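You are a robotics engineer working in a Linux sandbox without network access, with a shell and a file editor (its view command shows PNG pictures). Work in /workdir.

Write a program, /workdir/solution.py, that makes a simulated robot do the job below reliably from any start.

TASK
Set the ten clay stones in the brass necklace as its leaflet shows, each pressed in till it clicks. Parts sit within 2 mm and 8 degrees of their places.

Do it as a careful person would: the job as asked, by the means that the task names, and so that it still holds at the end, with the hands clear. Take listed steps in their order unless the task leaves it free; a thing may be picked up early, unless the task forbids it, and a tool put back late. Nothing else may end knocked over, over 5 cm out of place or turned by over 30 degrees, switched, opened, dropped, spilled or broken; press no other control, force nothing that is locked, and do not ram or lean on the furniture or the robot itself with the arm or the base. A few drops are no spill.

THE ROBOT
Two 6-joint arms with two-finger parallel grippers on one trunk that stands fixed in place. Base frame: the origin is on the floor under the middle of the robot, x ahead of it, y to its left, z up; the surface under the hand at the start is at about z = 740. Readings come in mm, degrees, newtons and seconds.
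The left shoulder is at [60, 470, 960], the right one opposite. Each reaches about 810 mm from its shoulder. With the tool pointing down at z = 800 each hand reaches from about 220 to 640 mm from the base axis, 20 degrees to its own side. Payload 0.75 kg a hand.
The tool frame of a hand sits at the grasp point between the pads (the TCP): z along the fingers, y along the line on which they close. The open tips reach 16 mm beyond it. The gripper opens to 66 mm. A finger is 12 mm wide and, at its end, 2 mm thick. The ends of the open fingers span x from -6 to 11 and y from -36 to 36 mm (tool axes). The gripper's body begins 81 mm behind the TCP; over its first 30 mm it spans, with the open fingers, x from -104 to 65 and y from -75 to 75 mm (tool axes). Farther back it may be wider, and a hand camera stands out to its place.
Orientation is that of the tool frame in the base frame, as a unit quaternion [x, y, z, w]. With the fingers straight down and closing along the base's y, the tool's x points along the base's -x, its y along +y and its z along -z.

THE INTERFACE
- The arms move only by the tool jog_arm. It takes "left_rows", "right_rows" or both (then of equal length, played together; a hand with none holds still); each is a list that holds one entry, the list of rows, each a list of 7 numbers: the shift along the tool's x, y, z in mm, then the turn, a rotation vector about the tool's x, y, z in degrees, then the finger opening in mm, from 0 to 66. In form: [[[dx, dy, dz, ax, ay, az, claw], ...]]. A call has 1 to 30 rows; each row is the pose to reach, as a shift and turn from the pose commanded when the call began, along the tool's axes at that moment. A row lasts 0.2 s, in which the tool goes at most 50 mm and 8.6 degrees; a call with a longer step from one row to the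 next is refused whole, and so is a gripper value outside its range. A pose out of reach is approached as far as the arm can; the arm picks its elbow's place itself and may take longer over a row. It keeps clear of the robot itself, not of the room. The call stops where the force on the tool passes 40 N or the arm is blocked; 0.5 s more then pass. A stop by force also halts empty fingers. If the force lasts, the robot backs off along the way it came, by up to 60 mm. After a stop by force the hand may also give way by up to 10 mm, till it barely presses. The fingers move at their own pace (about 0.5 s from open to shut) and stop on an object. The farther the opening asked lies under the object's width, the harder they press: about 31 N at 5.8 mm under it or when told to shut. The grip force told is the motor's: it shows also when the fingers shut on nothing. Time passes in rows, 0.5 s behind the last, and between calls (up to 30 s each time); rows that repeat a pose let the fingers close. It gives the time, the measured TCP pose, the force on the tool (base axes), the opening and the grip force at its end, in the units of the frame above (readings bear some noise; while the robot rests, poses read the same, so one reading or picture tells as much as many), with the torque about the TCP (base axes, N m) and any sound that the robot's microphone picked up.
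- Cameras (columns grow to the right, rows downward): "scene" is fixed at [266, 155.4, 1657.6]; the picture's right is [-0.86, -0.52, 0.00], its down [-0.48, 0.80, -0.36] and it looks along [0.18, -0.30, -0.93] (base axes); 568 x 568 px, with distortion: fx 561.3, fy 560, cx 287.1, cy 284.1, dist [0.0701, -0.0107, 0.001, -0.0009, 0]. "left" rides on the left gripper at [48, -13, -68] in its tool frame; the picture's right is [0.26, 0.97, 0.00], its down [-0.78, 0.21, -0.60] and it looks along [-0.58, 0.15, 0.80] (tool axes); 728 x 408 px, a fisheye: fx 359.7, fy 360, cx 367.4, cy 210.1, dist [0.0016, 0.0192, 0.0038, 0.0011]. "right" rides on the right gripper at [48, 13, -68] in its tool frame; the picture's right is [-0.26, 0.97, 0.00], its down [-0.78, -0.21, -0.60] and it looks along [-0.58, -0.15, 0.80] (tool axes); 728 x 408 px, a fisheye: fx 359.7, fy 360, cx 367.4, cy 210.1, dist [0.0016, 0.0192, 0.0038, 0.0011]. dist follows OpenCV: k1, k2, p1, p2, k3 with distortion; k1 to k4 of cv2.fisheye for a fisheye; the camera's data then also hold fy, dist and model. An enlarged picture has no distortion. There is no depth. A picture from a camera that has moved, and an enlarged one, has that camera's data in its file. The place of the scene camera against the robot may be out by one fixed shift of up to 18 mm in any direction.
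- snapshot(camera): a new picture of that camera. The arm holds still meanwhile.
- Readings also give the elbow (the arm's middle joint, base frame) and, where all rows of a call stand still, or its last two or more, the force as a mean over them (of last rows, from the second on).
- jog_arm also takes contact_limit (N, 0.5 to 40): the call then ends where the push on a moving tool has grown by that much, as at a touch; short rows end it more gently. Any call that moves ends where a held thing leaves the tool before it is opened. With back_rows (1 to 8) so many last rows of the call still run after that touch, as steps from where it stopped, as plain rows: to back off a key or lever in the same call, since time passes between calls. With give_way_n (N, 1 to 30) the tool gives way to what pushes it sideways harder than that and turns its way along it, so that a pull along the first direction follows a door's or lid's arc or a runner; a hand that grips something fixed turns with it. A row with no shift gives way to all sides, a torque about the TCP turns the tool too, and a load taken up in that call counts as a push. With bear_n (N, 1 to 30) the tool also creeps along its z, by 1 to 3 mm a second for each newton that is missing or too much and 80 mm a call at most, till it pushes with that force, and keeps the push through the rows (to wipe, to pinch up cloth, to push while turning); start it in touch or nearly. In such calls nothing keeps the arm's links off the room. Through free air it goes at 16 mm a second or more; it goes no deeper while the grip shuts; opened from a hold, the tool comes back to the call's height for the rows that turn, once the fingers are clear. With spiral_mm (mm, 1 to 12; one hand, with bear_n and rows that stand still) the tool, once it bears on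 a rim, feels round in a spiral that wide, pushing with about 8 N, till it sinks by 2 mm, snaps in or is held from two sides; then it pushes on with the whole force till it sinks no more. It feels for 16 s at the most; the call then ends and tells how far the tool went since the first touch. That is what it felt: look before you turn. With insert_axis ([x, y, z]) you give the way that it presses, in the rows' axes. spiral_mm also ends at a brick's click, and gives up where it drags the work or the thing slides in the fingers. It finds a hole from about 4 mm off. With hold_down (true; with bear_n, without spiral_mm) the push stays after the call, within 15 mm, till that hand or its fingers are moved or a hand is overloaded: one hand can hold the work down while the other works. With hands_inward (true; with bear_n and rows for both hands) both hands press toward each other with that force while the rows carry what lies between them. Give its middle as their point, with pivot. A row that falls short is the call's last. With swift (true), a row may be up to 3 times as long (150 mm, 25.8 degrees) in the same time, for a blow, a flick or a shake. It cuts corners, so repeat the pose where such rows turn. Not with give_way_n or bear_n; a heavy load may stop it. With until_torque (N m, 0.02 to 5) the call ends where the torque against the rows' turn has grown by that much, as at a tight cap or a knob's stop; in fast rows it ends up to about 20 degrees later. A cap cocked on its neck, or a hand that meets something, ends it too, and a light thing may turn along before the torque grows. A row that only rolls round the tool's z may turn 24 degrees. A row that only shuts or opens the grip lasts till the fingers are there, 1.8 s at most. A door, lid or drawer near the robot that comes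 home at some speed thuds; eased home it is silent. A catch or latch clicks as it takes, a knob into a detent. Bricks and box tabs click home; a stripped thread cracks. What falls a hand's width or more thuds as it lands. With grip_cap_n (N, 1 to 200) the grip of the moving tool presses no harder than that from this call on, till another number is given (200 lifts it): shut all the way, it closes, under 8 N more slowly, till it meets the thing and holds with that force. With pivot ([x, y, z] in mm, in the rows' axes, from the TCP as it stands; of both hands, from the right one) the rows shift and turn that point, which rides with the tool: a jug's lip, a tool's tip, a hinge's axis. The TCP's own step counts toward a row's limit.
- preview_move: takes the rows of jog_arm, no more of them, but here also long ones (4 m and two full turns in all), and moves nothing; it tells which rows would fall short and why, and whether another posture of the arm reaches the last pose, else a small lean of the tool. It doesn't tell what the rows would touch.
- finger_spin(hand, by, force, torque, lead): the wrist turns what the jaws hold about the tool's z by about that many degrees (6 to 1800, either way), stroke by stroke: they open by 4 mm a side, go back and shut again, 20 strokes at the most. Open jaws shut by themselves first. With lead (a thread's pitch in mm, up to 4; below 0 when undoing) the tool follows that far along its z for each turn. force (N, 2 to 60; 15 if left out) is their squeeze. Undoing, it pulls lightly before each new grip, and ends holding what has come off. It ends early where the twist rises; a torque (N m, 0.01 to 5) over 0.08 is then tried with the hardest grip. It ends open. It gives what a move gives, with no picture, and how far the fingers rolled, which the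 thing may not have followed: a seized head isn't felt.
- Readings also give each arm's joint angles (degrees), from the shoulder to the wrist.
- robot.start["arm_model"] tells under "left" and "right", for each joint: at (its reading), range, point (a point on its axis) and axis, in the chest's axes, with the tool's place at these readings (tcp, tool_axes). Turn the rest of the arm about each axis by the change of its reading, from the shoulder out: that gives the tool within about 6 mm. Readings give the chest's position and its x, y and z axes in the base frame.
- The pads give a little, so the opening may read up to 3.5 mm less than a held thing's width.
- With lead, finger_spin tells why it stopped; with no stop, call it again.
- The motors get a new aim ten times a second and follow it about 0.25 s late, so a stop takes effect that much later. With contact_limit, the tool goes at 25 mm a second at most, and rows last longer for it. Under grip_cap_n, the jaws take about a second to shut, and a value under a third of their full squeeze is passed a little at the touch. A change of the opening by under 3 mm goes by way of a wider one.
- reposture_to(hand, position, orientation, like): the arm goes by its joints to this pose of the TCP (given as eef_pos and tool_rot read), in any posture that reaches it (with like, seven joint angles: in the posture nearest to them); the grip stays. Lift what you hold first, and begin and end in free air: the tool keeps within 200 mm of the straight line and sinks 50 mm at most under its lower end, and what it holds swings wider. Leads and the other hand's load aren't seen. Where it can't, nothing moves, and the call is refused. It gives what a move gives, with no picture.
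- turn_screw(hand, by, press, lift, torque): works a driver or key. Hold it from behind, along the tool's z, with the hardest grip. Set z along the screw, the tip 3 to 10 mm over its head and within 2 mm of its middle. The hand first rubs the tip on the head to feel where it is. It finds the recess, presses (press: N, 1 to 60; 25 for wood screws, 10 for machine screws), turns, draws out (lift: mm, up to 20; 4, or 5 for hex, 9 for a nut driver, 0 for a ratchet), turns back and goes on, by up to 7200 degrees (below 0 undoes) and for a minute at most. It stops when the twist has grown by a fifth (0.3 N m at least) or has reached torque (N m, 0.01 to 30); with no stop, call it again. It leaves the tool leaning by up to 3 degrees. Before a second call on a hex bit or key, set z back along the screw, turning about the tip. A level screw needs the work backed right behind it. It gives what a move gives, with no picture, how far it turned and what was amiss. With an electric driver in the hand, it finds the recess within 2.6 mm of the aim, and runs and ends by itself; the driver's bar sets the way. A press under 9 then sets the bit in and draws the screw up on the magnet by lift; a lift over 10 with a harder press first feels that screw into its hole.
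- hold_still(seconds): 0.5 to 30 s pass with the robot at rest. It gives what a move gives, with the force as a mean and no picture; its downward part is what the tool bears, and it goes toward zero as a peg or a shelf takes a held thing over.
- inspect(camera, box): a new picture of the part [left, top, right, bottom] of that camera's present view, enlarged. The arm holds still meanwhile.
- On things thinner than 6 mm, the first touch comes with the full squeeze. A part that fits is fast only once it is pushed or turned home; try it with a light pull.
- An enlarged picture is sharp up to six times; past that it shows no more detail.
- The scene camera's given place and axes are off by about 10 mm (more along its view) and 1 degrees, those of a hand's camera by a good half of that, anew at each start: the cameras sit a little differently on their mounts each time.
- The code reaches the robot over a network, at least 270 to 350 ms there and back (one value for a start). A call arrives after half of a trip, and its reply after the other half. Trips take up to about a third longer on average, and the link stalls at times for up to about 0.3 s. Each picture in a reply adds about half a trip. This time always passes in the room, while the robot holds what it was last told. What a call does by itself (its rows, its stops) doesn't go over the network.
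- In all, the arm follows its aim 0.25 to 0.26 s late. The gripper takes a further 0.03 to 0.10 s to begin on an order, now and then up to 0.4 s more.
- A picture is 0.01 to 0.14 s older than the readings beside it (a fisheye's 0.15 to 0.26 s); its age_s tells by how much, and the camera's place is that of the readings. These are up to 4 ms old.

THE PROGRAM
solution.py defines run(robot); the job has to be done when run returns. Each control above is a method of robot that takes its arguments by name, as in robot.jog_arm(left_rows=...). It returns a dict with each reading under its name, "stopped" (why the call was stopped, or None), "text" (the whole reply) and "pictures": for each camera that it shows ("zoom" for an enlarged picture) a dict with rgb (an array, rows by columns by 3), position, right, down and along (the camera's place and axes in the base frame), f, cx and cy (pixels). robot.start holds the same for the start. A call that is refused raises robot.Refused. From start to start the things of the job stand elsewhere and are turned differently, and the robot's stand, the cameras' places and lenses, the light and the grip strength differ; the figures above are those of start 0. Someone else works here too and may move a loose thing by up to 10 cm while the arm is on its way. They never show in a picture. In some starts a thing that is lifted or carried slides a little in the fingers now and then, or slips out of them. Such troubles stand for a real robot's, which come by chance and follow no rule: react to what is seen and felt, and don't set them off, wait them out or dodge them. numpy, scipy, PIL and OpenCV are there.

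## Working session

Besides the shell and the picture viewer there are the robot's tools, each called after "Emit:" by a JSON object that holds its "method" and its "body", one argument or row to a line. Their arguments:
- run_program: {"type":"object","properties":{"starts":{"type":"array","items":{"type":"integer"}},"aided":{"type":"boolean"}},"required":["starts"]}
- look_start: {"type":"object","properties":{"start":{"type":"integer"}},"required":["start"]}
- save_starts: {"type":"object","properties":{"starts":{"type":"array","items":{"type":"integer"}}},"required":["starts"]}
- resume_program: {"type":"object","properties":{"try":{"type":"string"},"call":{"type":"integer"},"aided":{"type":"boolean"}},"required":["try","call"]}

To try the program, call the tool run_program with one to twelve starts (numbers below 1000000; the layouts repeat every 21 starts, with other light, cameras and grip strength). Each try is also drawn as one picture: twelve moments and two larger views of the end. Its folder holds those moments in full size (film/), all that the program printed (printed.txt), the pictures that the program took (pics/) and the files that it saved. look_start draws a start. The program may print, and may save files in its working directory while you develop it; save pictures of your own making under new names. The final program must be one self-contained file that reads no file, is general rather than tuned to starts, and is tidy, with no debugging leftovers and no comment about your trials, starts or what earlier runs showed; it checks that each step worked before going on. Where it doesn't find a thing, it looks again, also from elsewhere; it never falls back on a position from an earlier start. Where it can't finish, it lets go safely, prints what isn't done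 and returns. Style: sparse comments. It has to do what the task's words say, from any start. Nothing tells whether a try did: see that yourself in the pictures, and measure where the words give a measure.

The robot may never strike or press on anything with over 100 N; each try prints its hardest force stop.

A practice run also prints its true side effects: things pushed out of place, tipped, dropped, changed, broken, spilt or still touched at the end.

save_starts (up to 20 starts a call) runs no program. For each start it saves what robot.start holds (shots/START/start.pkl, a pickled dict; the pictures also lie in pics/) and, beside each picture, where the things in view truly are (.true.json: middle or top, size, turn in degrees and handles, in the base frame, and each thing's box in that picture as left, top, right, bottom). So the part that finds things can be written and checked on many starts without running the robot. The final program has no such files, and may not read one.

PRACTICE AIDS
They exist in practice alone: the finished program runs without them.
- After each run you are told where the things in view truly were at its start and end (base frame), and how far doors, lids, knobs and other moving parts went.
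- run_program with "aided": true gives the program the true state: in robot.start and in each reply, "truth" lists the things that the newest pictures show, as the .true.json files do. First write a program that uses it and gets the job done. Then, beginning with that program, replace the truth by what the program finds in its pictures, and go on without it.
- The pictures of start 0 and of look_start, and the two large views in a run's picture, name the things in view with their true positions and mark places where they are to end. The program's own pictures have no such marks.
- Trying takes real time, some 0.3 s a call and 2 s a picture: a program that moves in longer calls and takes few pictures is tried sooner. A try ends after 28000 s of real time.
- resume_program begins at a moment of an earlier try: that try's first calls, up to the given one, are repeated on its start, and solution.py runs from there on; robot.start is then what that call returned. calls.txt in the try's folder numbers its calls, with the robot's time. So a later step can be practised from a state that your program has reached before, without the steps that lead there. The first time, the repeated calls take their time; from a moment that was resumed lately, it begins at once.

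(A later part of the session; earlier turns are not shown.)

Emit:
{"method": "run_program", "body": {
  "starts": [84,98,70,76,74,105,119,91,43,45,47,48]
}}

```text
start 84: the program ran to its end; ended at 424 s after 290 calls; force stops 0; side effects: none; picture: runs/019_start84/film.png
truly, at the start (base frame, mm): large daisy stone middle [587.0, -229.0, 745.0], turned 96.0 degrees; small daisy stone middle [587.0, 185.0, 745.0], turned -99.0 degrees; small daisy stone middle [424.0, -257.0, 745.0], turned -103.0 degrees; square pink stone middle [475.0, 174.0, 745.0], turned -114.0 degrees; square pink stone middle [454.0, 124.0, 745.0], turned -145.0 degrees; oval teal stone middle [564.0, 118.0, 745.0], turned -68.0 degrees; oval teal stone middle [626.0, -277.0, 745.0], turned 24.0 degrees; round yellow stone middle [647.0, 111.0, 745.0], turned 113.0 degrees; round yellow stone middle [382.0, -246.0, 745.0], turned -62.0 degrees; purple teardrop stone middle [525.0, -246.0, 745.0], turned -21.0 degrees; brass necklace middle [544.0, -40.0, 753.0], turned -90.0 degrees; setting pad middle [545.0, -40.0, 745.0], turned -90.0 degrees; brass piston middle [485.0, 305.0, 748.0], turned -90.0 degrees
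truly, at the end (base frame, mm): large daisy stone middle [499.0, -42.0, 757.0], turned 134.0 degrees; small daisy stone middle [512.0, -6.0, 757.0], turned -91.0 degrees; small daisy stone middle [511.0, -78.0, 757.0], turned 123.0 degrees; square pink stone middle [533.0, -103.0, 757.0], turned 179.0 degrees; square pink stone middle [534.0, 19.0, 757.0], turned 179.0 degrees; oval teal stone middle [563.0, 29.0, 757.0], turned -91.0 degrees; oval teal stone middle [562.0, -115.0, 757.0], turned 91.0 degrees; round yellow stone middle [590.0, 30.0, 757.0], turned 104.0 degrees; round yellow stone middle [589.0, -116.0, 757.0], turned 16.0 degrees; purple teardrop stone middle [458.0, -41.0, 757.0], turned -91.0 degrees; brass piston middle [485.0, 305.0, 748.0], turned -90.0 degrees; extruder nozzle middle [515.0, 360.0, 749.0], turned -90.0 degrees; extruder stand middle [575.0, 485.0, 765.0], turned -90.0 degrees; die disc middle [575.0, 300.0, 757.0], turned -90.0 degrees; die rest middle [575.0, 300.0, 747.0], turned -90.0 degrees; extruder barrel middle [645.0, 355.0, 783.0], turned -90.0 degrees
290 424s All ten stones are set.

start 98: the program ran to its end; ended at 491 s after 314 calls; force stops 0; side effects: none; picture: runs/019_start98/film.png
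truly, at the start (base frame, mm): large daisy stone middle [545.0, 127.0, 745.0], turned -27.0 degrees; small daisy stone middle [434.0, 105.0, 745.0], turned -92.0 degrees; small daisy stone middle [614.0, -251.0, 745.0], turned 12.0 degrees; square pink stone middle [514.0, 259.0, 745.0], turned 78.0 degrees; square pink stone middle [636.0, 125.0, 745.0], turned -2.0 degrees; oval teal stone middle [481.0, 161.0, 745.0], turned 143.0 degrees; oval teal stone middle [539.0, -291.0, 745.0], turned -17.0 degrees; round yellow stone middle [638.0, 205.0, 745.0], turned 40.0 degrees; round yellow stone middle [410.0, -238.0, 745.0], turned -48.0 degrees; purple teardrop stone middle [538.0, 213.0, 745.0], turned -116.0 degrees; brass necklace middle [544.0, -40.0, 753.0], turned -90.0 degrees; setting pad middle [545.0, -40.0, 745.0], turned -90.0 degrees; brass piston middle [485.0, 305.0, 748.0], turned -90.0 degrees; die disc middle [575.0, 300.0, 757.0], turned -90.0 degrees; die rest middle [575.0, 300.0, 747.0], turned -90.0 degrees; extruder nozzle middle [515.0, 360.0, 749.0], turned -90.0 degrees
truly, at the end (base frame, mm): large daisy stone middle [499.0, -40.0, 757.0], turned -91.0 degrees; small daisy stone middle [513.0, -5.0, 757.0], turned -21.0 degrees; small daisy stone middle [512.0, -76.0, 757.0], turned 53.0 degrees; square pink stone middle [533.0, -101.0, 757.0], turned -1.0 degrees; square pink stone middle [535.0, 20.0, 757.0], turned -1.0 degrees; oval teal stone middle [564.0, 31.0, 757.0], turned 89.0 degrees; oval teal stone middle [562.0, -113.0, 757.0], turned -91.0 degrees; round yellow stone middle [591.0, 32.0, 757.0], turned -18.0 degrees; round yellow stone middle [589.0, -115.0, 757.0], turned -128.0 degrees; purple teardrop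 stone middle [459.0, -39.0, 757.0], turned -91.0 degrees; brass piston middle [485.0, 305.0, 748.0], turned -90.0 degrees; extruder nozzle middle [515.0, 360.0, 749.0], turned -90.0 degrees; extruder stand middle [575.0, 485.0, 765.0], turned -90.0 degrees; die disc middle [575.0, 300.0, 757.0], turned -90.0 degrees; die rest middle [575.0, 300.0, 747.0], turned -90.0 degrees; extruder barrel middle [645.0, 355.0, 783.0], turned -90.0 degrees
314 491s All ten stones are set.

start 70: the program ran to its end; ended at 584 s after 349 calls; force stops 0; side effects: none; picture: runs/019_start70/film.png
truly, at the start (base frame, mm): large daisy stone middle [369.0, -204.0, 745.0], turned 102.0 degrees; small daisy stone middle [379.0, 220.0, 745.0], turned 35.0 degrees; small daisy stone middle [398.0, -318.0, 745.0], turned -120.0 degrees; square pink stone middle [368.0, 131.0, 745.0], turned 60.0 degrees; square pink stone middle [447.0, 164.0, 745.0], turned 95.0 degrees; oval teal stone middle [459.0, 223.0, 745.0], turned -167.0 degrees; oval teal stone middle [510.0, 142.0, 745.0], turned -22.0 degrees; round yellow stone middle [654.0, -91.0, 745.0], turned -51.0 degrees; round yellow stone middle [345.0, -148.0, 745.0], turned 180.0 degrees; purple teardrop stone middle [615.0, 163.0, 745.0], turned 81.0 degrees; brass necklace middle [494.0, -40.0, 753.0], turned -90.0 degrees; setting pad middle [495.0, -40.0, 745.0], turned -90.0 degrees; brass piston middle [435.0, 305.0, 748.0], turned -90.0 degrees; die disc middle [525.0, 300.0, 757.0], turned -90.0 degrees; die rest middle [525.0, 300.0, 747.0], turned -90.0 degrees; extruder nozzle middle [465.0, 360.0, 749.0], turned -90.0 degrees
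truly, at the end (base frame, mm): large daisy stone middle [451.0, -40.0, 757.0], turned 179.0 degrees; small daisy stone middle [465.0, -5.0, 757.0], turned -92.0 degrees; small daisy stone middle [463.0, -76.0, 757.0], turned -20.0 degrees; square pink stone middle [483.0, -102.0, 757.0], turned 88.0 degrees; square pink stone middle [487.0, 20.0, 757.0], turned -177.0 degrees; oval teal stone middle [512.0, -114.0, 757.0], turned 92.0 degrees; oval teal stone middle [516.0, 30.0, 757.0], turned 87.0 degrees; round yellow stone middle [543.0, 30.0, 757.0], turned -44.0 degrees; round yellow stone middle [539.0, -116.0, 757.0], turned -127.0 degrees; purple teardrop stone middle [410.0, -39.0, 757.0], turned -91.0 degrees; extruder nozzle middle [465.0, 360.0, 749.0], turned -90.0 degrees; brass piston middle [435.0, 305.0, 748.0], turned -90.0 degrees; extruder stand middle [525.0, 485.0, 765.0], turned -90.0 degrees; extruder barrel middle [595.0, 355.0, 783.0], turned -90.0 degrees
220 370s Trying again: the teal oval stone lies askew on its setting.
349 583s All ten stones are set.

start 76: the program ran to its end; ended at 552 s after 348 calls; force stops 0; side effects: none; picture: runs/019_start76/film.png
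truly, at the start (base frame, mm): large daisy stone middle [325.0, -167.0, 745.0], turned -138.0 degrees; small daisy stone middle [599.0, 116.0, 745.0], turned -7.0 degrees; small daisy stone middle [322.0, -101.0, 745.0], turned 98.0 degrees; square pink stone middle [433.0, 169.0, 745.0], turned -80.0 degrees; square pink stone middle [448.0, -216.0, 745.0], turned 105.0 degrees; oval teal stone middle [539.0, 150.0, 745.0], turned -132.0 degrees; oval teal stone middle [357.0, -265.0, 745.0], turned -152.0 degrees; round yellow stone middle [499.0, 220.0, 745.0], turned 125.0 degrees; round yellow stone middle [324.0, -47.0, 745.0], turned 61.0 degrees; purple teardrop stone middle [630.0, 231.0, 745.0], turned -172.0 degrees; brass necklace middle [494.0, -40.0, 753.0], turned -90.0 degrees; setting pad middle [495.0, -40.0, 745.0], turned -90.0 degrees; brass piston middle [435.0, 305.0, 748.0], turned -90.0 degrees; die disc middle [525.0, 300.0, 757.0], turned -90.0 degrees; die rest middle [525.0, 300.0, 747.0], turned -90.0 degrees; necklace leaflet middle [773.0, -52.0, 873.0], turned -93.0 degrees
truly, at the end (base frame, mm): large daisy stone middle [449.0, -40.0, 757.0], turned -45.0 degrees; small daisy stone middle [462.0, -5.0, 757.0], turned -90.0 degrees; small daisy stone middle [462.0, -76.0, 757.0], turned 126.0 degrees; square pink stone middle [484.0, 20.0, 757.0], turned 90.0 degrees; square pink stone middle [483.0, -101.0, 757.0], turned 90.0 degrees; oval teal stone middle [513.0, 31.0, 757.0], turned -90.0 degrees; oval teal stone middle [513.0, -112.0, 757.0], turned -90.0 degrees; round yellow stone middle [540.0, 33.0, 757.0], turned 72.0 degrees; round yellow stone middle [540.0, -114.0, 757.0], turned 79.0 degrees; purple teardrop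 stone middle [408.0, -40.0, 757.0], turned -91.0 degrees; extruder nozzle middle [465.0, 360.0, 749.0], turned -90.0 degrees; brass piston middle [435.0, 305.0, 748.0], turned -90.0 degrees; extruder stand middle [525.0, 485.0, 765.0], turned -90.0 degrees; die disc middle [525.0, 300.0, 757.0], turned -90.0 degrees; die rest middle [525.0, 300.0, 747.0], turned -90.0 degrees; extruder barrel middle [595.0, 355.0, 783.0], turned -90.0 degrees
168 278s Trying again: the pink square stone did not click.
348 552s All ten stones are set.

start 74: the program ran to its end; ended at 458 s after 301 calls; force stops 0; side effects: none; picture: runs/019_start74/film.png
truly, at the start (base frame, mm): large daisy stone middle [522.0, -243.0, 745.0], turned 162.0 degrees; small daisy stone middle [561.0, 75.0, 745.0], turned 88.0 degrees; small daisy stone middle [371.0, -303.0, 745.0], turned -72.0 degrees; square pink stone middle [406.0, 62.0, 745.0], turned 97.0 degrees; square pink stone middle [340.0, -259.0, 745.0], turned -178.0 degrees; oval teal stone middle [496.0, 148.0, 745.0], turned 155.0 degrees; oval teal stone middle [388.0, -253.0, 745.0], turned 153.0 degrees; round yellow stone middle [400.0, 217.0, 745.0], turned -158.0 degrees; round yellow stone middle [278.0, -60.0, 745.0], turned 107.0 degrees; purple teardrop stone middle [544.0, 126.0, 745.0], turned 179.0 degrees; brass necklace middle [444.0, -90.0, 753.0], turned -90.0 degrees; setting pad middle [445.0, -90.0, 745.0], turned -90.0 degrees; brass piston middle [385.0, 255.0, 748.0], turned -90.0 degrees; die disc middle [475.0, 250.0, 757.0], turned -90.0 degrees; die rest middle [475.0, 250.0, 747.0], turned -90.0 degrees
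truly, at the end (base frame, mm): large daisy stone middle [399.0, -90.0, 757.0], turned -179.0 degrees; small daisy stone middle [412.0, -55.0, 757.0], turned 55.0 degrees; small daisy stone middle [413.0, -126.0, 757.0], turned -17.0 degrees; square pink stone middle [433.0, -29.0, 757.0], turned 1.0 degrees; square pink stone middle [435.0, -151.0, 757.0], turned -179.0 degrees; oval teal stone middle [462.0, -17.0, 757.0], turned 91.0 degrees; oval teal stone middle [465.0, -161.0, 757.0], turned 93.0 degrees; round yellow stone middle [488.0, -15.0, 757.0], turned 131.0 degrees; round yellow stone middle [492.0, -162.0, 757.0], turned 72.0 degrees; purple teardrop stone middle [359.0, -91.0, 757.0], turned -89.0 degrees; extruder stand middle [475.0, 435.0, 765.0], turned -90.0 degrees; brass piston middle [385.0, 255.0, 748.0], turned -90.0 degrees; die disc middle [475.0, 250.0, 757.0], turned -90.0 degrees; die rest middle [475.0, 250.0, 747.0], turned -90.0 degrees; brass necklace middle [443.0, -90.0, 753.0], turned -89.0 degrees; setting pad middle [445.0, -90.0, 745.0], turned -90.0 degrees
175 261s Trying again: the teal oval stone is not where it was.
301 458s All ten stones are set.

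start 105: the program ran to its end; ended at 462 s after 302 calls; force stops 0; side effects: none; picture: runs/019_start105/film.png
truly, at the start (base frame, mm): large daisy stone middle [587.0, -229.0, 745.0], turned 96.0 degrees; small daisy stone middle [587.0, 185.0, 745.0], turned -99.0 degrees; small daisy stone middle [424.0, -257.0, 745.0], turned -103.0 degrees; square pink stone middle [475.0, 174.0, 745.0], turned -114.0 degrees; square pink stone middle [454.0, 124.0, 745.0], turned -145.0 degrees; oval teal stone middle [564.0, 118.0, 745.0], turned -68.0 degrees; oval teal stone middle [626.0, -277.0, 745.0], turned 24.0 degrees; round yellow stone middle [647.0, 111.0, 745.0], turned 113.0 degrees; round yellow stone middle [382.0, -246.0, 745.0], turned -62.0 degrees; purple teardrop stone middle [525.0, -246.0, 745.0], turned -21.0 degrees; brass necklace middle [544.0, -40.0, 753.0], turned -90.0 degrees; setting pad middle [545.0, -40.0, 745.0], turned -90.0 degrees; brass piston middle [485.0, 305.0, 748.0], turned -90.0 degrees; die disc middle [575.0, 300.0, 757.0], turned -90.0 degrees; die rest middle [575.0, 300.0, 747.0], turned -90.0 degrees; extruder nozzle middle [515.0, 360.0, 749.0], turned -90.0 degrees
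truly, at the end (base frame, mm): large daisy stone middle [500.0, -42.0, 757.0], turned 134.0 degrees; small daisy stone middle [513.0, -6.0, 757.0], turned -92.0 degrees; small daisy stone middle [512.0, -77.0, 757.0], turned 125.0 degrees; square pink stone middle [533.0, -103.0, 757.0], turned 179.0 degrees; square pink stone middle [535.0, 19.0, 757.0], turned -2.0 degrees; oval teal stone middle [564.0, 29.0, 757.0], turned -96.0 degrees; oval teal stone middle [562.0, -115.0, 757.0], turned 90.0 degrees; round yellow stone middle [591.0, 30.0, 757.0], turned 113.0 degrees; round yellow stone middle [589.0, -116.0, 757.0], turned 16.0 degrees; purple teardrop stone middle [459.0, -41.0, 757.0], turned -91.0 degrees; brass piston middle [485.0, 305.0, 748.0], turned -90.0 degrees; extruder nozzle middle [515.0, 360.0, 749.0], turned -90.0 degrees; extruder stand middle [575.0, 485.0, 765.0], turned -90.0 degrees; die disc middle [575.0, 300.0, 757.0], turned -90.0 degrees; die rest middle [575.0, 300.0, 747.0], turned -90.0 degrees; extruder barrel middle [645.0, 355.0, 783.0], turned -90.0 degrees
302 462s All ten stones are set.

start 119: the program ran to its end; ended at 475 s after 297 calls; force stops 0; side effects: none; picture: runs/019_start119/film.png
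truly, at the start (base frame, mm): large daisy stone middle [545.0, 127.0, 745.0], turned -27.0 degrees; small daisy stone middle [434.0, 105.0, 745.0], turned -92.0 degrees; small daisy stone middle [614.0, -251.0, 745.0], turned 12.0 degrees; square pink stone middle [514.0, 259.0, 745.0], turned 78.0 degrees; square pink stone middle [636.0, 125.0, 745.0], turned -2.0 degrees; oval teal stone middle [481.0, 161.0, 745.0], turned 143.0 degrees; oval teal stone middle [539.0, -291.0, 745.0], turned -17.0 degrees; round yellow stone middle [638.0, 205.0, 745.0], turned 40.0 degrees; round yellow stone middle [410.0, -238.0, 745.0], turned -48.0 degrees; purple teardrop stone middle [538.0, 213.0, 745.0], turned -116.0 degrees; label stand middle [545.0, 823.0, 771.0], turned -90.0 degrees; extruder stand middle [575.0, 485.0, 765.0], turned -90.0 degrees; pink mailer right inner wall middle [493.0, 913.0, 741.0], turned to -0.0 degrees (shut 90.0, open 0.0); brass necklace middle [544.0, -40.0, 753.0], turned -90.0 degrees; pink mailer right wall top middle [493.0, 944.0, 741.0], turned to -0.0 degrees (shut 90.0, open 0.0); setting pad middle [545.0, -40.0, 745.0], turned -90.0 degrees
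truly, at the end (base frame, mm): large daisy stone middle [497.0, -40.0, 757.0], turned -89.0 degrees; small daisy stone middle [510.0, -4.0, 757.0], turned -16.0 degrees; small daisy stone middle [510.0, -76.0, 757.0], turned 54.0 degrees; square pink stone middle [532.0, -101.0, 757.0], turned -90.0 degrees; square pink stone middle [532.0, 21.0, 757.0], turned 0.0 degrees; oval teal stone middle [561.0, 32.0, 757.0], turned 90.0 degrees; oval teal stone middle [561.0, -112.0, 757.0], turned -86.0 degrees; round yellow stone middle [588.0, 33.0, 757.0], turned -31.0 degrees; round yellow stone middle [588.0, -113.0, 757.0], turned -128.0 degrees; purple teardrop stone middle [457.0, -40.0, 757.0], turned -89.0 degrees; brass piston middle [485.0, 305.0, 748.0], turned -90.0 degrees; extruder nozzle middle [515.0, 360.0, 749.0], turned -90.0 degrees; extruder stand middle [575.0, 485.0, 765.0], turned -90.0 degrees; die disc middle [575.0, 300.0, 757.0], turned -90.0 degrees; die rest middle [575.0, 300.0, 747.0], turned -90.0 degrees; extruder barrel middle [645.0, 355.0, 783.0], turned -90.0 degrees
truly, parts that move: pink mailer right inner wall turns from 90 (shut) to 0 (open) degrees: -0 at the start, -0 to -0 on the way, -0 at the end; pink mailer right wall top turns from 90 (shut) to 0 (open) degrees: -0 at the start, -0 to -0 on the way, -0 at the end; pink mailer right front ear turns from 90 (shut) to 0 (open) degrees: -0 at the start, -0 to -0 on the way, -0 at the end; pink mailer right outer wall turns from 90 (shut) to 0 (open) degrees: -0 at the start, -0 to -0 on the way, -0 at the end
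297 475s All ten stones are set.

start 91: the program ran to its end; ended at 588 s after 370 calls; force stops 0; side effects: none; picture: runs/019_start91/film.png
truly, at the start (base frame, mm): large daisy stone middle [369.0, -204.0, 745.0], turned 102.0 degrees; small daisy stone middle [379.0, 220.0, 745.0], turned 35.0 degrees; small daisy stone middle [398.0, -318.0, 745.0], turned -120.0 degrees; square pink stone middle [368.0, 131.0, 745.0], turned 60.0 degrees; square pink stone middle [447.0, 164.0, 745.0], turned 95.0 degrees; oval teal stone middle [459.0, 223.0, 745.0], turned -167.0 degrees; oval teal stone middle [510.0, 142.0, 745.0], turned -22.0 degrees; round yellow stone middle [654.0, -92.0, 745.0], turned -51.0 degrees; round yellow stone middle [345.0, -148.0, 745.0], turned 180.0 degrees; purple teardrop stone middle [615.0, 162.0, 745.0], turned 81.0 degrees; brass necklace middle [494.0, -40.0, 753.0], turned -90.0 degrees; setting pad middle [495.0, -40.0, 745.0], turned -90.0 degrees; brass piston middle [435.0, 305.0, 748.0], turned -90.0 degrees; die disc middle [525.0, 300.0, 757.0], turned -90.0 degrees; die rest middle [525.0, 300.0, 747.0], turned -90.0 degrees; extruder nozzle middle [465.0, 360.0, 749.0], turned -90.0 degrees
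truly, at the end (base frame, mm): large daisy stone middle [449.0, -40.0, 757.0], turned 178.0 degrees; small daisy stone middle [463.0, -5.0, 757.0], turned -163.0 degrees; small daisy stone middle [460.0, -76.0, 757.0], turned -164.0 degrees; square pink stone middle [481.0, -103.0, 757.0], turned 88.0 degrees; square pink stone middle [486.0, 19.0, 757.0], turned 178.0 degrees; oval teal stone middle [509.0, -115.0, 757.0], turned 92.0 degrees; oval teal stone middle [515.0, 29.0, 757.0], turned 88.0 degrees; round yellow stone middle [542.0, 29.0, 757.0], turned -68.0 degrees; round yellow stone middle [536.0, -117.0, 757.0], turned -128.0 degrees; purple teardrop stone middle [408.0, -39.0, 757.0], turned -92.0 degrees; extruder nozzle middle [465.0, 360.0, 749.0], turned -90.0 degrees; brass piston middle [435.0, 305.0, 748.0], turned -90.0 degrees; extruder stand middle [525.0, 485.0, 765.0], turned -90.0 degrees; die disc middle [525.0, 300.0, 757.0], turned -90.0 degrees; die rest middle [525.0, 300.0, 747.0], turned -90.0 degrees; extruder barrel middle [595.0, 355.0, 783.0], turned -90.0 degrees
261 408s Trying again: the yellow round stone is not where it was.
370 588s All ten stones are set.

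start 43: the program ran to its end; ended at 420 s after 282 calls; force stops 0; side effects: none; picture: runs/019_start43/film.png
truly, at the start (base frame, mm): large daisy stone middle [362.0, -195.0, 745.0], turned 20.0 degrees; small daisy stone middle [535.0, 226.0, 745.0], turned -152.0 degrees; small daisy stone middle [309.0, -326.0, 745.0], turned 62.0 degrees; square pink stone middle [243.0, 15.0, 745.0], turned -124.0 degrees; square pink stone middle [308.0, -212.0, 745.0], turned -99.0 degrees; oval teal stone middle [498.0, 117.0, 745.0], turned -30.0 degrees; oval teal stone middle [512.0, -187.0, 745.0], turned 52.0 degrees; round yellow stone middle [385.0, 225.0, 745.0], turned -81.0 degrees; round yellow stone middle [484.0, -240.0, 745.0], turned -11.0 degrees; purple teardrop stone middle [321.0, -258.0, 745.0], turned -179.0 degrees; brass necklace middle [394.0, -40.0, 753.0], turned -90.0 degrees; setting pad middle [395.0, -40.0, 745.0], turned -90.0 degrees; necklace leaflet middle [702.0, -56.0, 873.0], turned -103.0 degrees; die disc middle [425.0, 300.0, 757.0], turned -90.0 degrees; brass piston middle [335.0, 305.0, 748.0], turned -90.0 degrees; die rest middle [425.0, 300.0, 747.0], turned -90.0 degrees
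truly, at the end (base frame, mm): large daisy stone middle [350.0, -41.0, 757.0], turned 45.0 degrees; small daisy stone middle [364.0, -5.0, 757.0], turned -90.0 degrees; small daisy stone middle [363.0, -76.0, 757.0], turned 126.0 degrees; square pink stone middle [385.0, 20.0, 757.0], turned -180.0 degrees; square pink stone middle [385.0, -102.0, 757.0], turned -90.0 degrees; oval teal stone middle [414.0, 31.0, 757.0], turned 89.0 degrees; oval teal stone middle [414.0, -113.0, 757.0], turned -90.0 degrees; round yellow stone middle [441.0, 32.0, 757.0], turned 153.0 degrees; round yellow stone middle [441.0, -114.0, 757.0], turned -36.0 degrees; purple teardrop stone middle [310.0, -40.0, 757.0], turned -90.0 degrees; extruder nozzle middle [365.0, 360.0, 749.0], turned -90.0 degrees; brass piston middle [335.0, 305.0, 748.0], turned -90.0 degrees; extruder stand middle [425.0, 485.0, 765.0], turned -90.0 degrees; die disc middle [425.0, 300.0, 757.0], turned -90.0 degrees; die rest middle [425.0, 300.0, 747.0], turned -90.0 degrees; extruder barrel middle [495.0, 355.0, 783.0], turned -90.0 degrees
282 420s All ten stones are set.

start 45: the program ran to its end; ended at 458 s after 305 calls; force stops 0; side effects: none; picture: runs/019_start45/film.png
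truly, at the start (base frame, mm): large daisy stone middle [221.0, 3.0, 745.0], turned -37.0 degrees; small daisy stone middle [391.0, 126.0, 745.0], turned -84.0 degrees; small daisy stone middle [312.0, -230.0, 745.0], turned -42.0 degrees; square pink stone middle [351.0, 253.0, 745.0], turned 128.0 degrees; square pink stone middle [407.0, -343.0, 745.0], turned -101.0 degrees; oval teal stone middle [516.0, 163.0, 745.0], turned 122.0 degrees; oval teal stone middle [491.0, -226.0, 745.0], turned -21.0 degrees; round yellow stone middle [438.0, 156.0, 745.0], turned 23.0 degrees; round yellow stone middle [260.0, -284.0, 745.0], turned -5.0 degrees; purple teardrop stone middle [304.0, 222.0, 745.0], turned 154.0 degrees; brass necklace middle [394.0, -40.0, 753.0], turned -90.0 degrees; setting pad middle [395.0, -40.0, 745.0], turned -90.0 degrees; brass piston middle [335.0, 305.0, 748.0], turned -90.0 degrees; necklace leaflet middle [671.0, 7.0, 873.0], turned -83.0 degrees; die disc middle [425.0, 300.0, 757.0], turned -90.0 degrees; die rest middle [425.0, 300.0, 747.0], turned -90.0 degrees
truly, at the end (base frame, mm): large daisy stone middle [351.0, -41.0, 757.0], turned -179.0 degrees; small daisy stone middle [364.0, -6.0, 757.0], turned -90.0 degrees; small daisy stone middle [365.0, -77.0, 757.0], turned -17.0 degrees; square pink stone middle [386.0, 20.0, 757.0], turned 90.0 degrees; square pink stone middle [386.0, -102.0, 757.0], turned 0.0 degrees; oval teal stone middle [415.0, 31.0, 757.0], turned -93.0 degrees; oval teal stone middle [416.0, -113.0, 757.0], turned -89.0 degrees; round yellow stone middle [442.0, 32.0, 757.0], turned 1.0 degrees; round yellow stone middle [443.0, -114.0, 757.0], turned -25.0 degrees; purple teardrop stone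 middle [311.0, -42.0, 757.0], turned -90.0 degrees; extruder nozzle middle [365.0, 360.0, 749.0], turned -90.0 degrees; brass piston middle [335.0, 305.0, 748.0], turned -90.0 degrees; extruder stand middle [425.0, 485.0, 765.0], turned -90.0 degrees; die disc middle [425.0, 300.0, 757.0], turned -90.0 degrees; die rest middle [425.0, 300.0, 747.0], turned -90.0 degrees; extruder barrel middle [495.0, 355.0, 783.0], turned -90.0 degrees
305 458s All ten stones are set.

start 47: the program ran to its end; ended at 397 s after 277 calls; force stops 0; side effects: none; picture: runs/019_start47/film.png
truly, at the start (base frame, mm): large daisy stone middle [350.0, -357.0, 745.0], turned 95.0 degrees; small daisy stone middle [352.0, 66.0, 745.0], turned -18.0 degrees; small daisy stone middle [279.0, -255.0, 745.0], turned -62.0 degrees; square pink stone middle [455.0, 76.0, 745.0], turned -86.0 degrees; square pink stone middle [477.0, -279.0, 745.0], turned 159.0 degrees; oval teal stone middle [279.0, 73.0, 745.0], turned 155.0 degrees; oval teal stone middle [233.0, -38.0, 745.0], turned 24.0 degrees; round yellow stone middle [436.0, -258.0, 745.0], turned -74.0 degrees; round yellow stone middle [268.0, -326.0, 745.0], turned 172.0 degrees; purple teardrop stone middle [405.0, 88.0, 745.0], turned 173.0 degrees; brass necklace middle [394.0, -90.0, 753.0], turned -90.0 degrees; setting pad middle [395.0, -90.0, 745.0], turned -90.0 degrees; brass piston middle [335.0, 255.0, 748.0], turned -90.0 degrees; die disc middle [425.0, 250.0, 757.0], turned -90.0 degrees; die rest middle [425.0, 250.0, 747.0], turned -90.0 degrees; extruder nozzle middle [365.0, 310.0, 749.0], turned -90.0 degrees
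truly, at the end (base frame, mm): large daisy stone middle [350.0, -92.0, 757.0], turned 137.0 degrees; small daisy stone middle [362.0, -56.0, 757.0], turned -89.0 degrees; small daisy stone middle [364.0, -127.0, 757.0], turned -17.0 degrees; square pink stone middle [383.0, -30.0, 757.0], turned -88.0 degrees; square pink stone middle [386.0, -152.0, 757.0], turned -179.0 degrees; oval teal stone middle [412.0, -18.0, 757.0], turned 91.0 degrees; oval teal stone middle [415.0, -162.0, 757.0], turned 93.0 degrees; round yellow stone middle [442.0, -163.0, 757.0], turned -81.0 degrees; round yellow stone middle [439.0, -17.0, 757.0], turned -63.0 degrees; purple teardrop stone middle [309.0, -92.0, 757.0], turned -89.0 degrees; extruder stand middle [425.0, 435.0, 765.0], turned -90.0 degrees; extruder nozzle middle [365.0, 310.0, 749.0], turned -90.0 degrees; brass piston middle [335.0, 255.0, 748.0], turned -90.0 degrees; extruder barrel middle [495.0, 305.0, 783.0], turned -90.0 degrees; die disc middle [425.0, 250.0, 757.0], turned -90.0 degrees; die rest middle [425.0, 250.0, 747.0], turned -90.0 degrees
219 304s Trying again: the yellow round stone is not where it was.
277 397s All ten stones are set.

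start 48: the program ran to its end; ended at 434 s after 294 calls; force stops 0; side effects: none; picture: runs/019_start48/film.png
truly, at the start (base frame, mm): large daisy stone middle [490.0, -251.0, 745.0], turned 61.0 degrees; small daisy stone middle [368.0, 152.0, 745.0], turned 51.0 degrees; small daisy stone middle [390.0, -295.0, 745.0], turned 171.0 degrees; square pink stone middle [428.0, 147.0, 745.0], turned 121.0 degrees; square pink stone middle [387.0, -222.0, 745.0], turned 105.0 degrees; oval teal stone middle [345.0, 102.0, 745.0], turned 104.0 degrees; oval teal stone middle [516.0, -193.0, 745.0], turned -83.0 degrees; round yellow stone middle [308.0, -184.0, 745.0], turned -33.0 degrees; round yellow stone middle [439.0, -253.0, 745.0], turned -51.0 degrees; purple teardrop stone middle [565.0, 218.0, 745.0], turned 11.0 degrees; brass necklace middle [444.0, -40.0, 753.0], turned -90.0 degrees; setting pad middle [445.0, -40.0, 745.0], turned -90.0 degrees; necklace leaflet middle [715.0, -41.0, 873.0], turned -95.0 degrees; brass piston middle [385.0, 305.0, 748.0], turned -90.0 degrees; die disc middle [475.0, 300.0, 757.0], turned -90.0 degrees; die rest middle [475.0, 300.0, 747.0], turned -90.0 degrees
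truly, at the end (base frame, mm): large daisy stone middle [400.0, -37.0, 757.0], turned 93.0 degrees; small daisy stone middle [411.0, -1.0, 757.0], turned 127.0 degrees; small daisy stone middle [414.0, -72.0, 757.0], turned -160.0 degrees; square pink stone middle [432.0, 25.0, 757.0], turned 92.0 degrees; square pink stone middle [437.0, -96.0, 757.0], turned 92.0 degrees; oval teal stone middle [461.0, 37.0, 757.0], turned 92.0 degrees; oval teal stone middle [466.0, -106.0, 757.0], turned -89.0 degrees; round yellow stone middle [487.0, 40.0, 757.0], turned 140.0 degrees; round yellow stone middle [493.0, -106.0, 757.0], turned -49.0 degrees; purple teardrop stone middle [359.0, -39.0, 757.0], turned -88.0 degrees; extruder nozzle middle [415.0, 360.0, 749.0], turned -90.0 degrees; brass piston middle [385.0, 305.0, 748.0], turned -90.0 degrees; extruder stand middle [475.0, 485.0, 765.0], turned -90.0 degrees; die disc middle [475.0, 300.0, 757.0], turned -90.0 degrees; die rest middle [475.0, 300.0, 747.0], turned -90.0 degrees; extruder barrel middle [545.0, 355.0, 783.0], turned -90.0 degrees
294 434s All ten stones are set.
```

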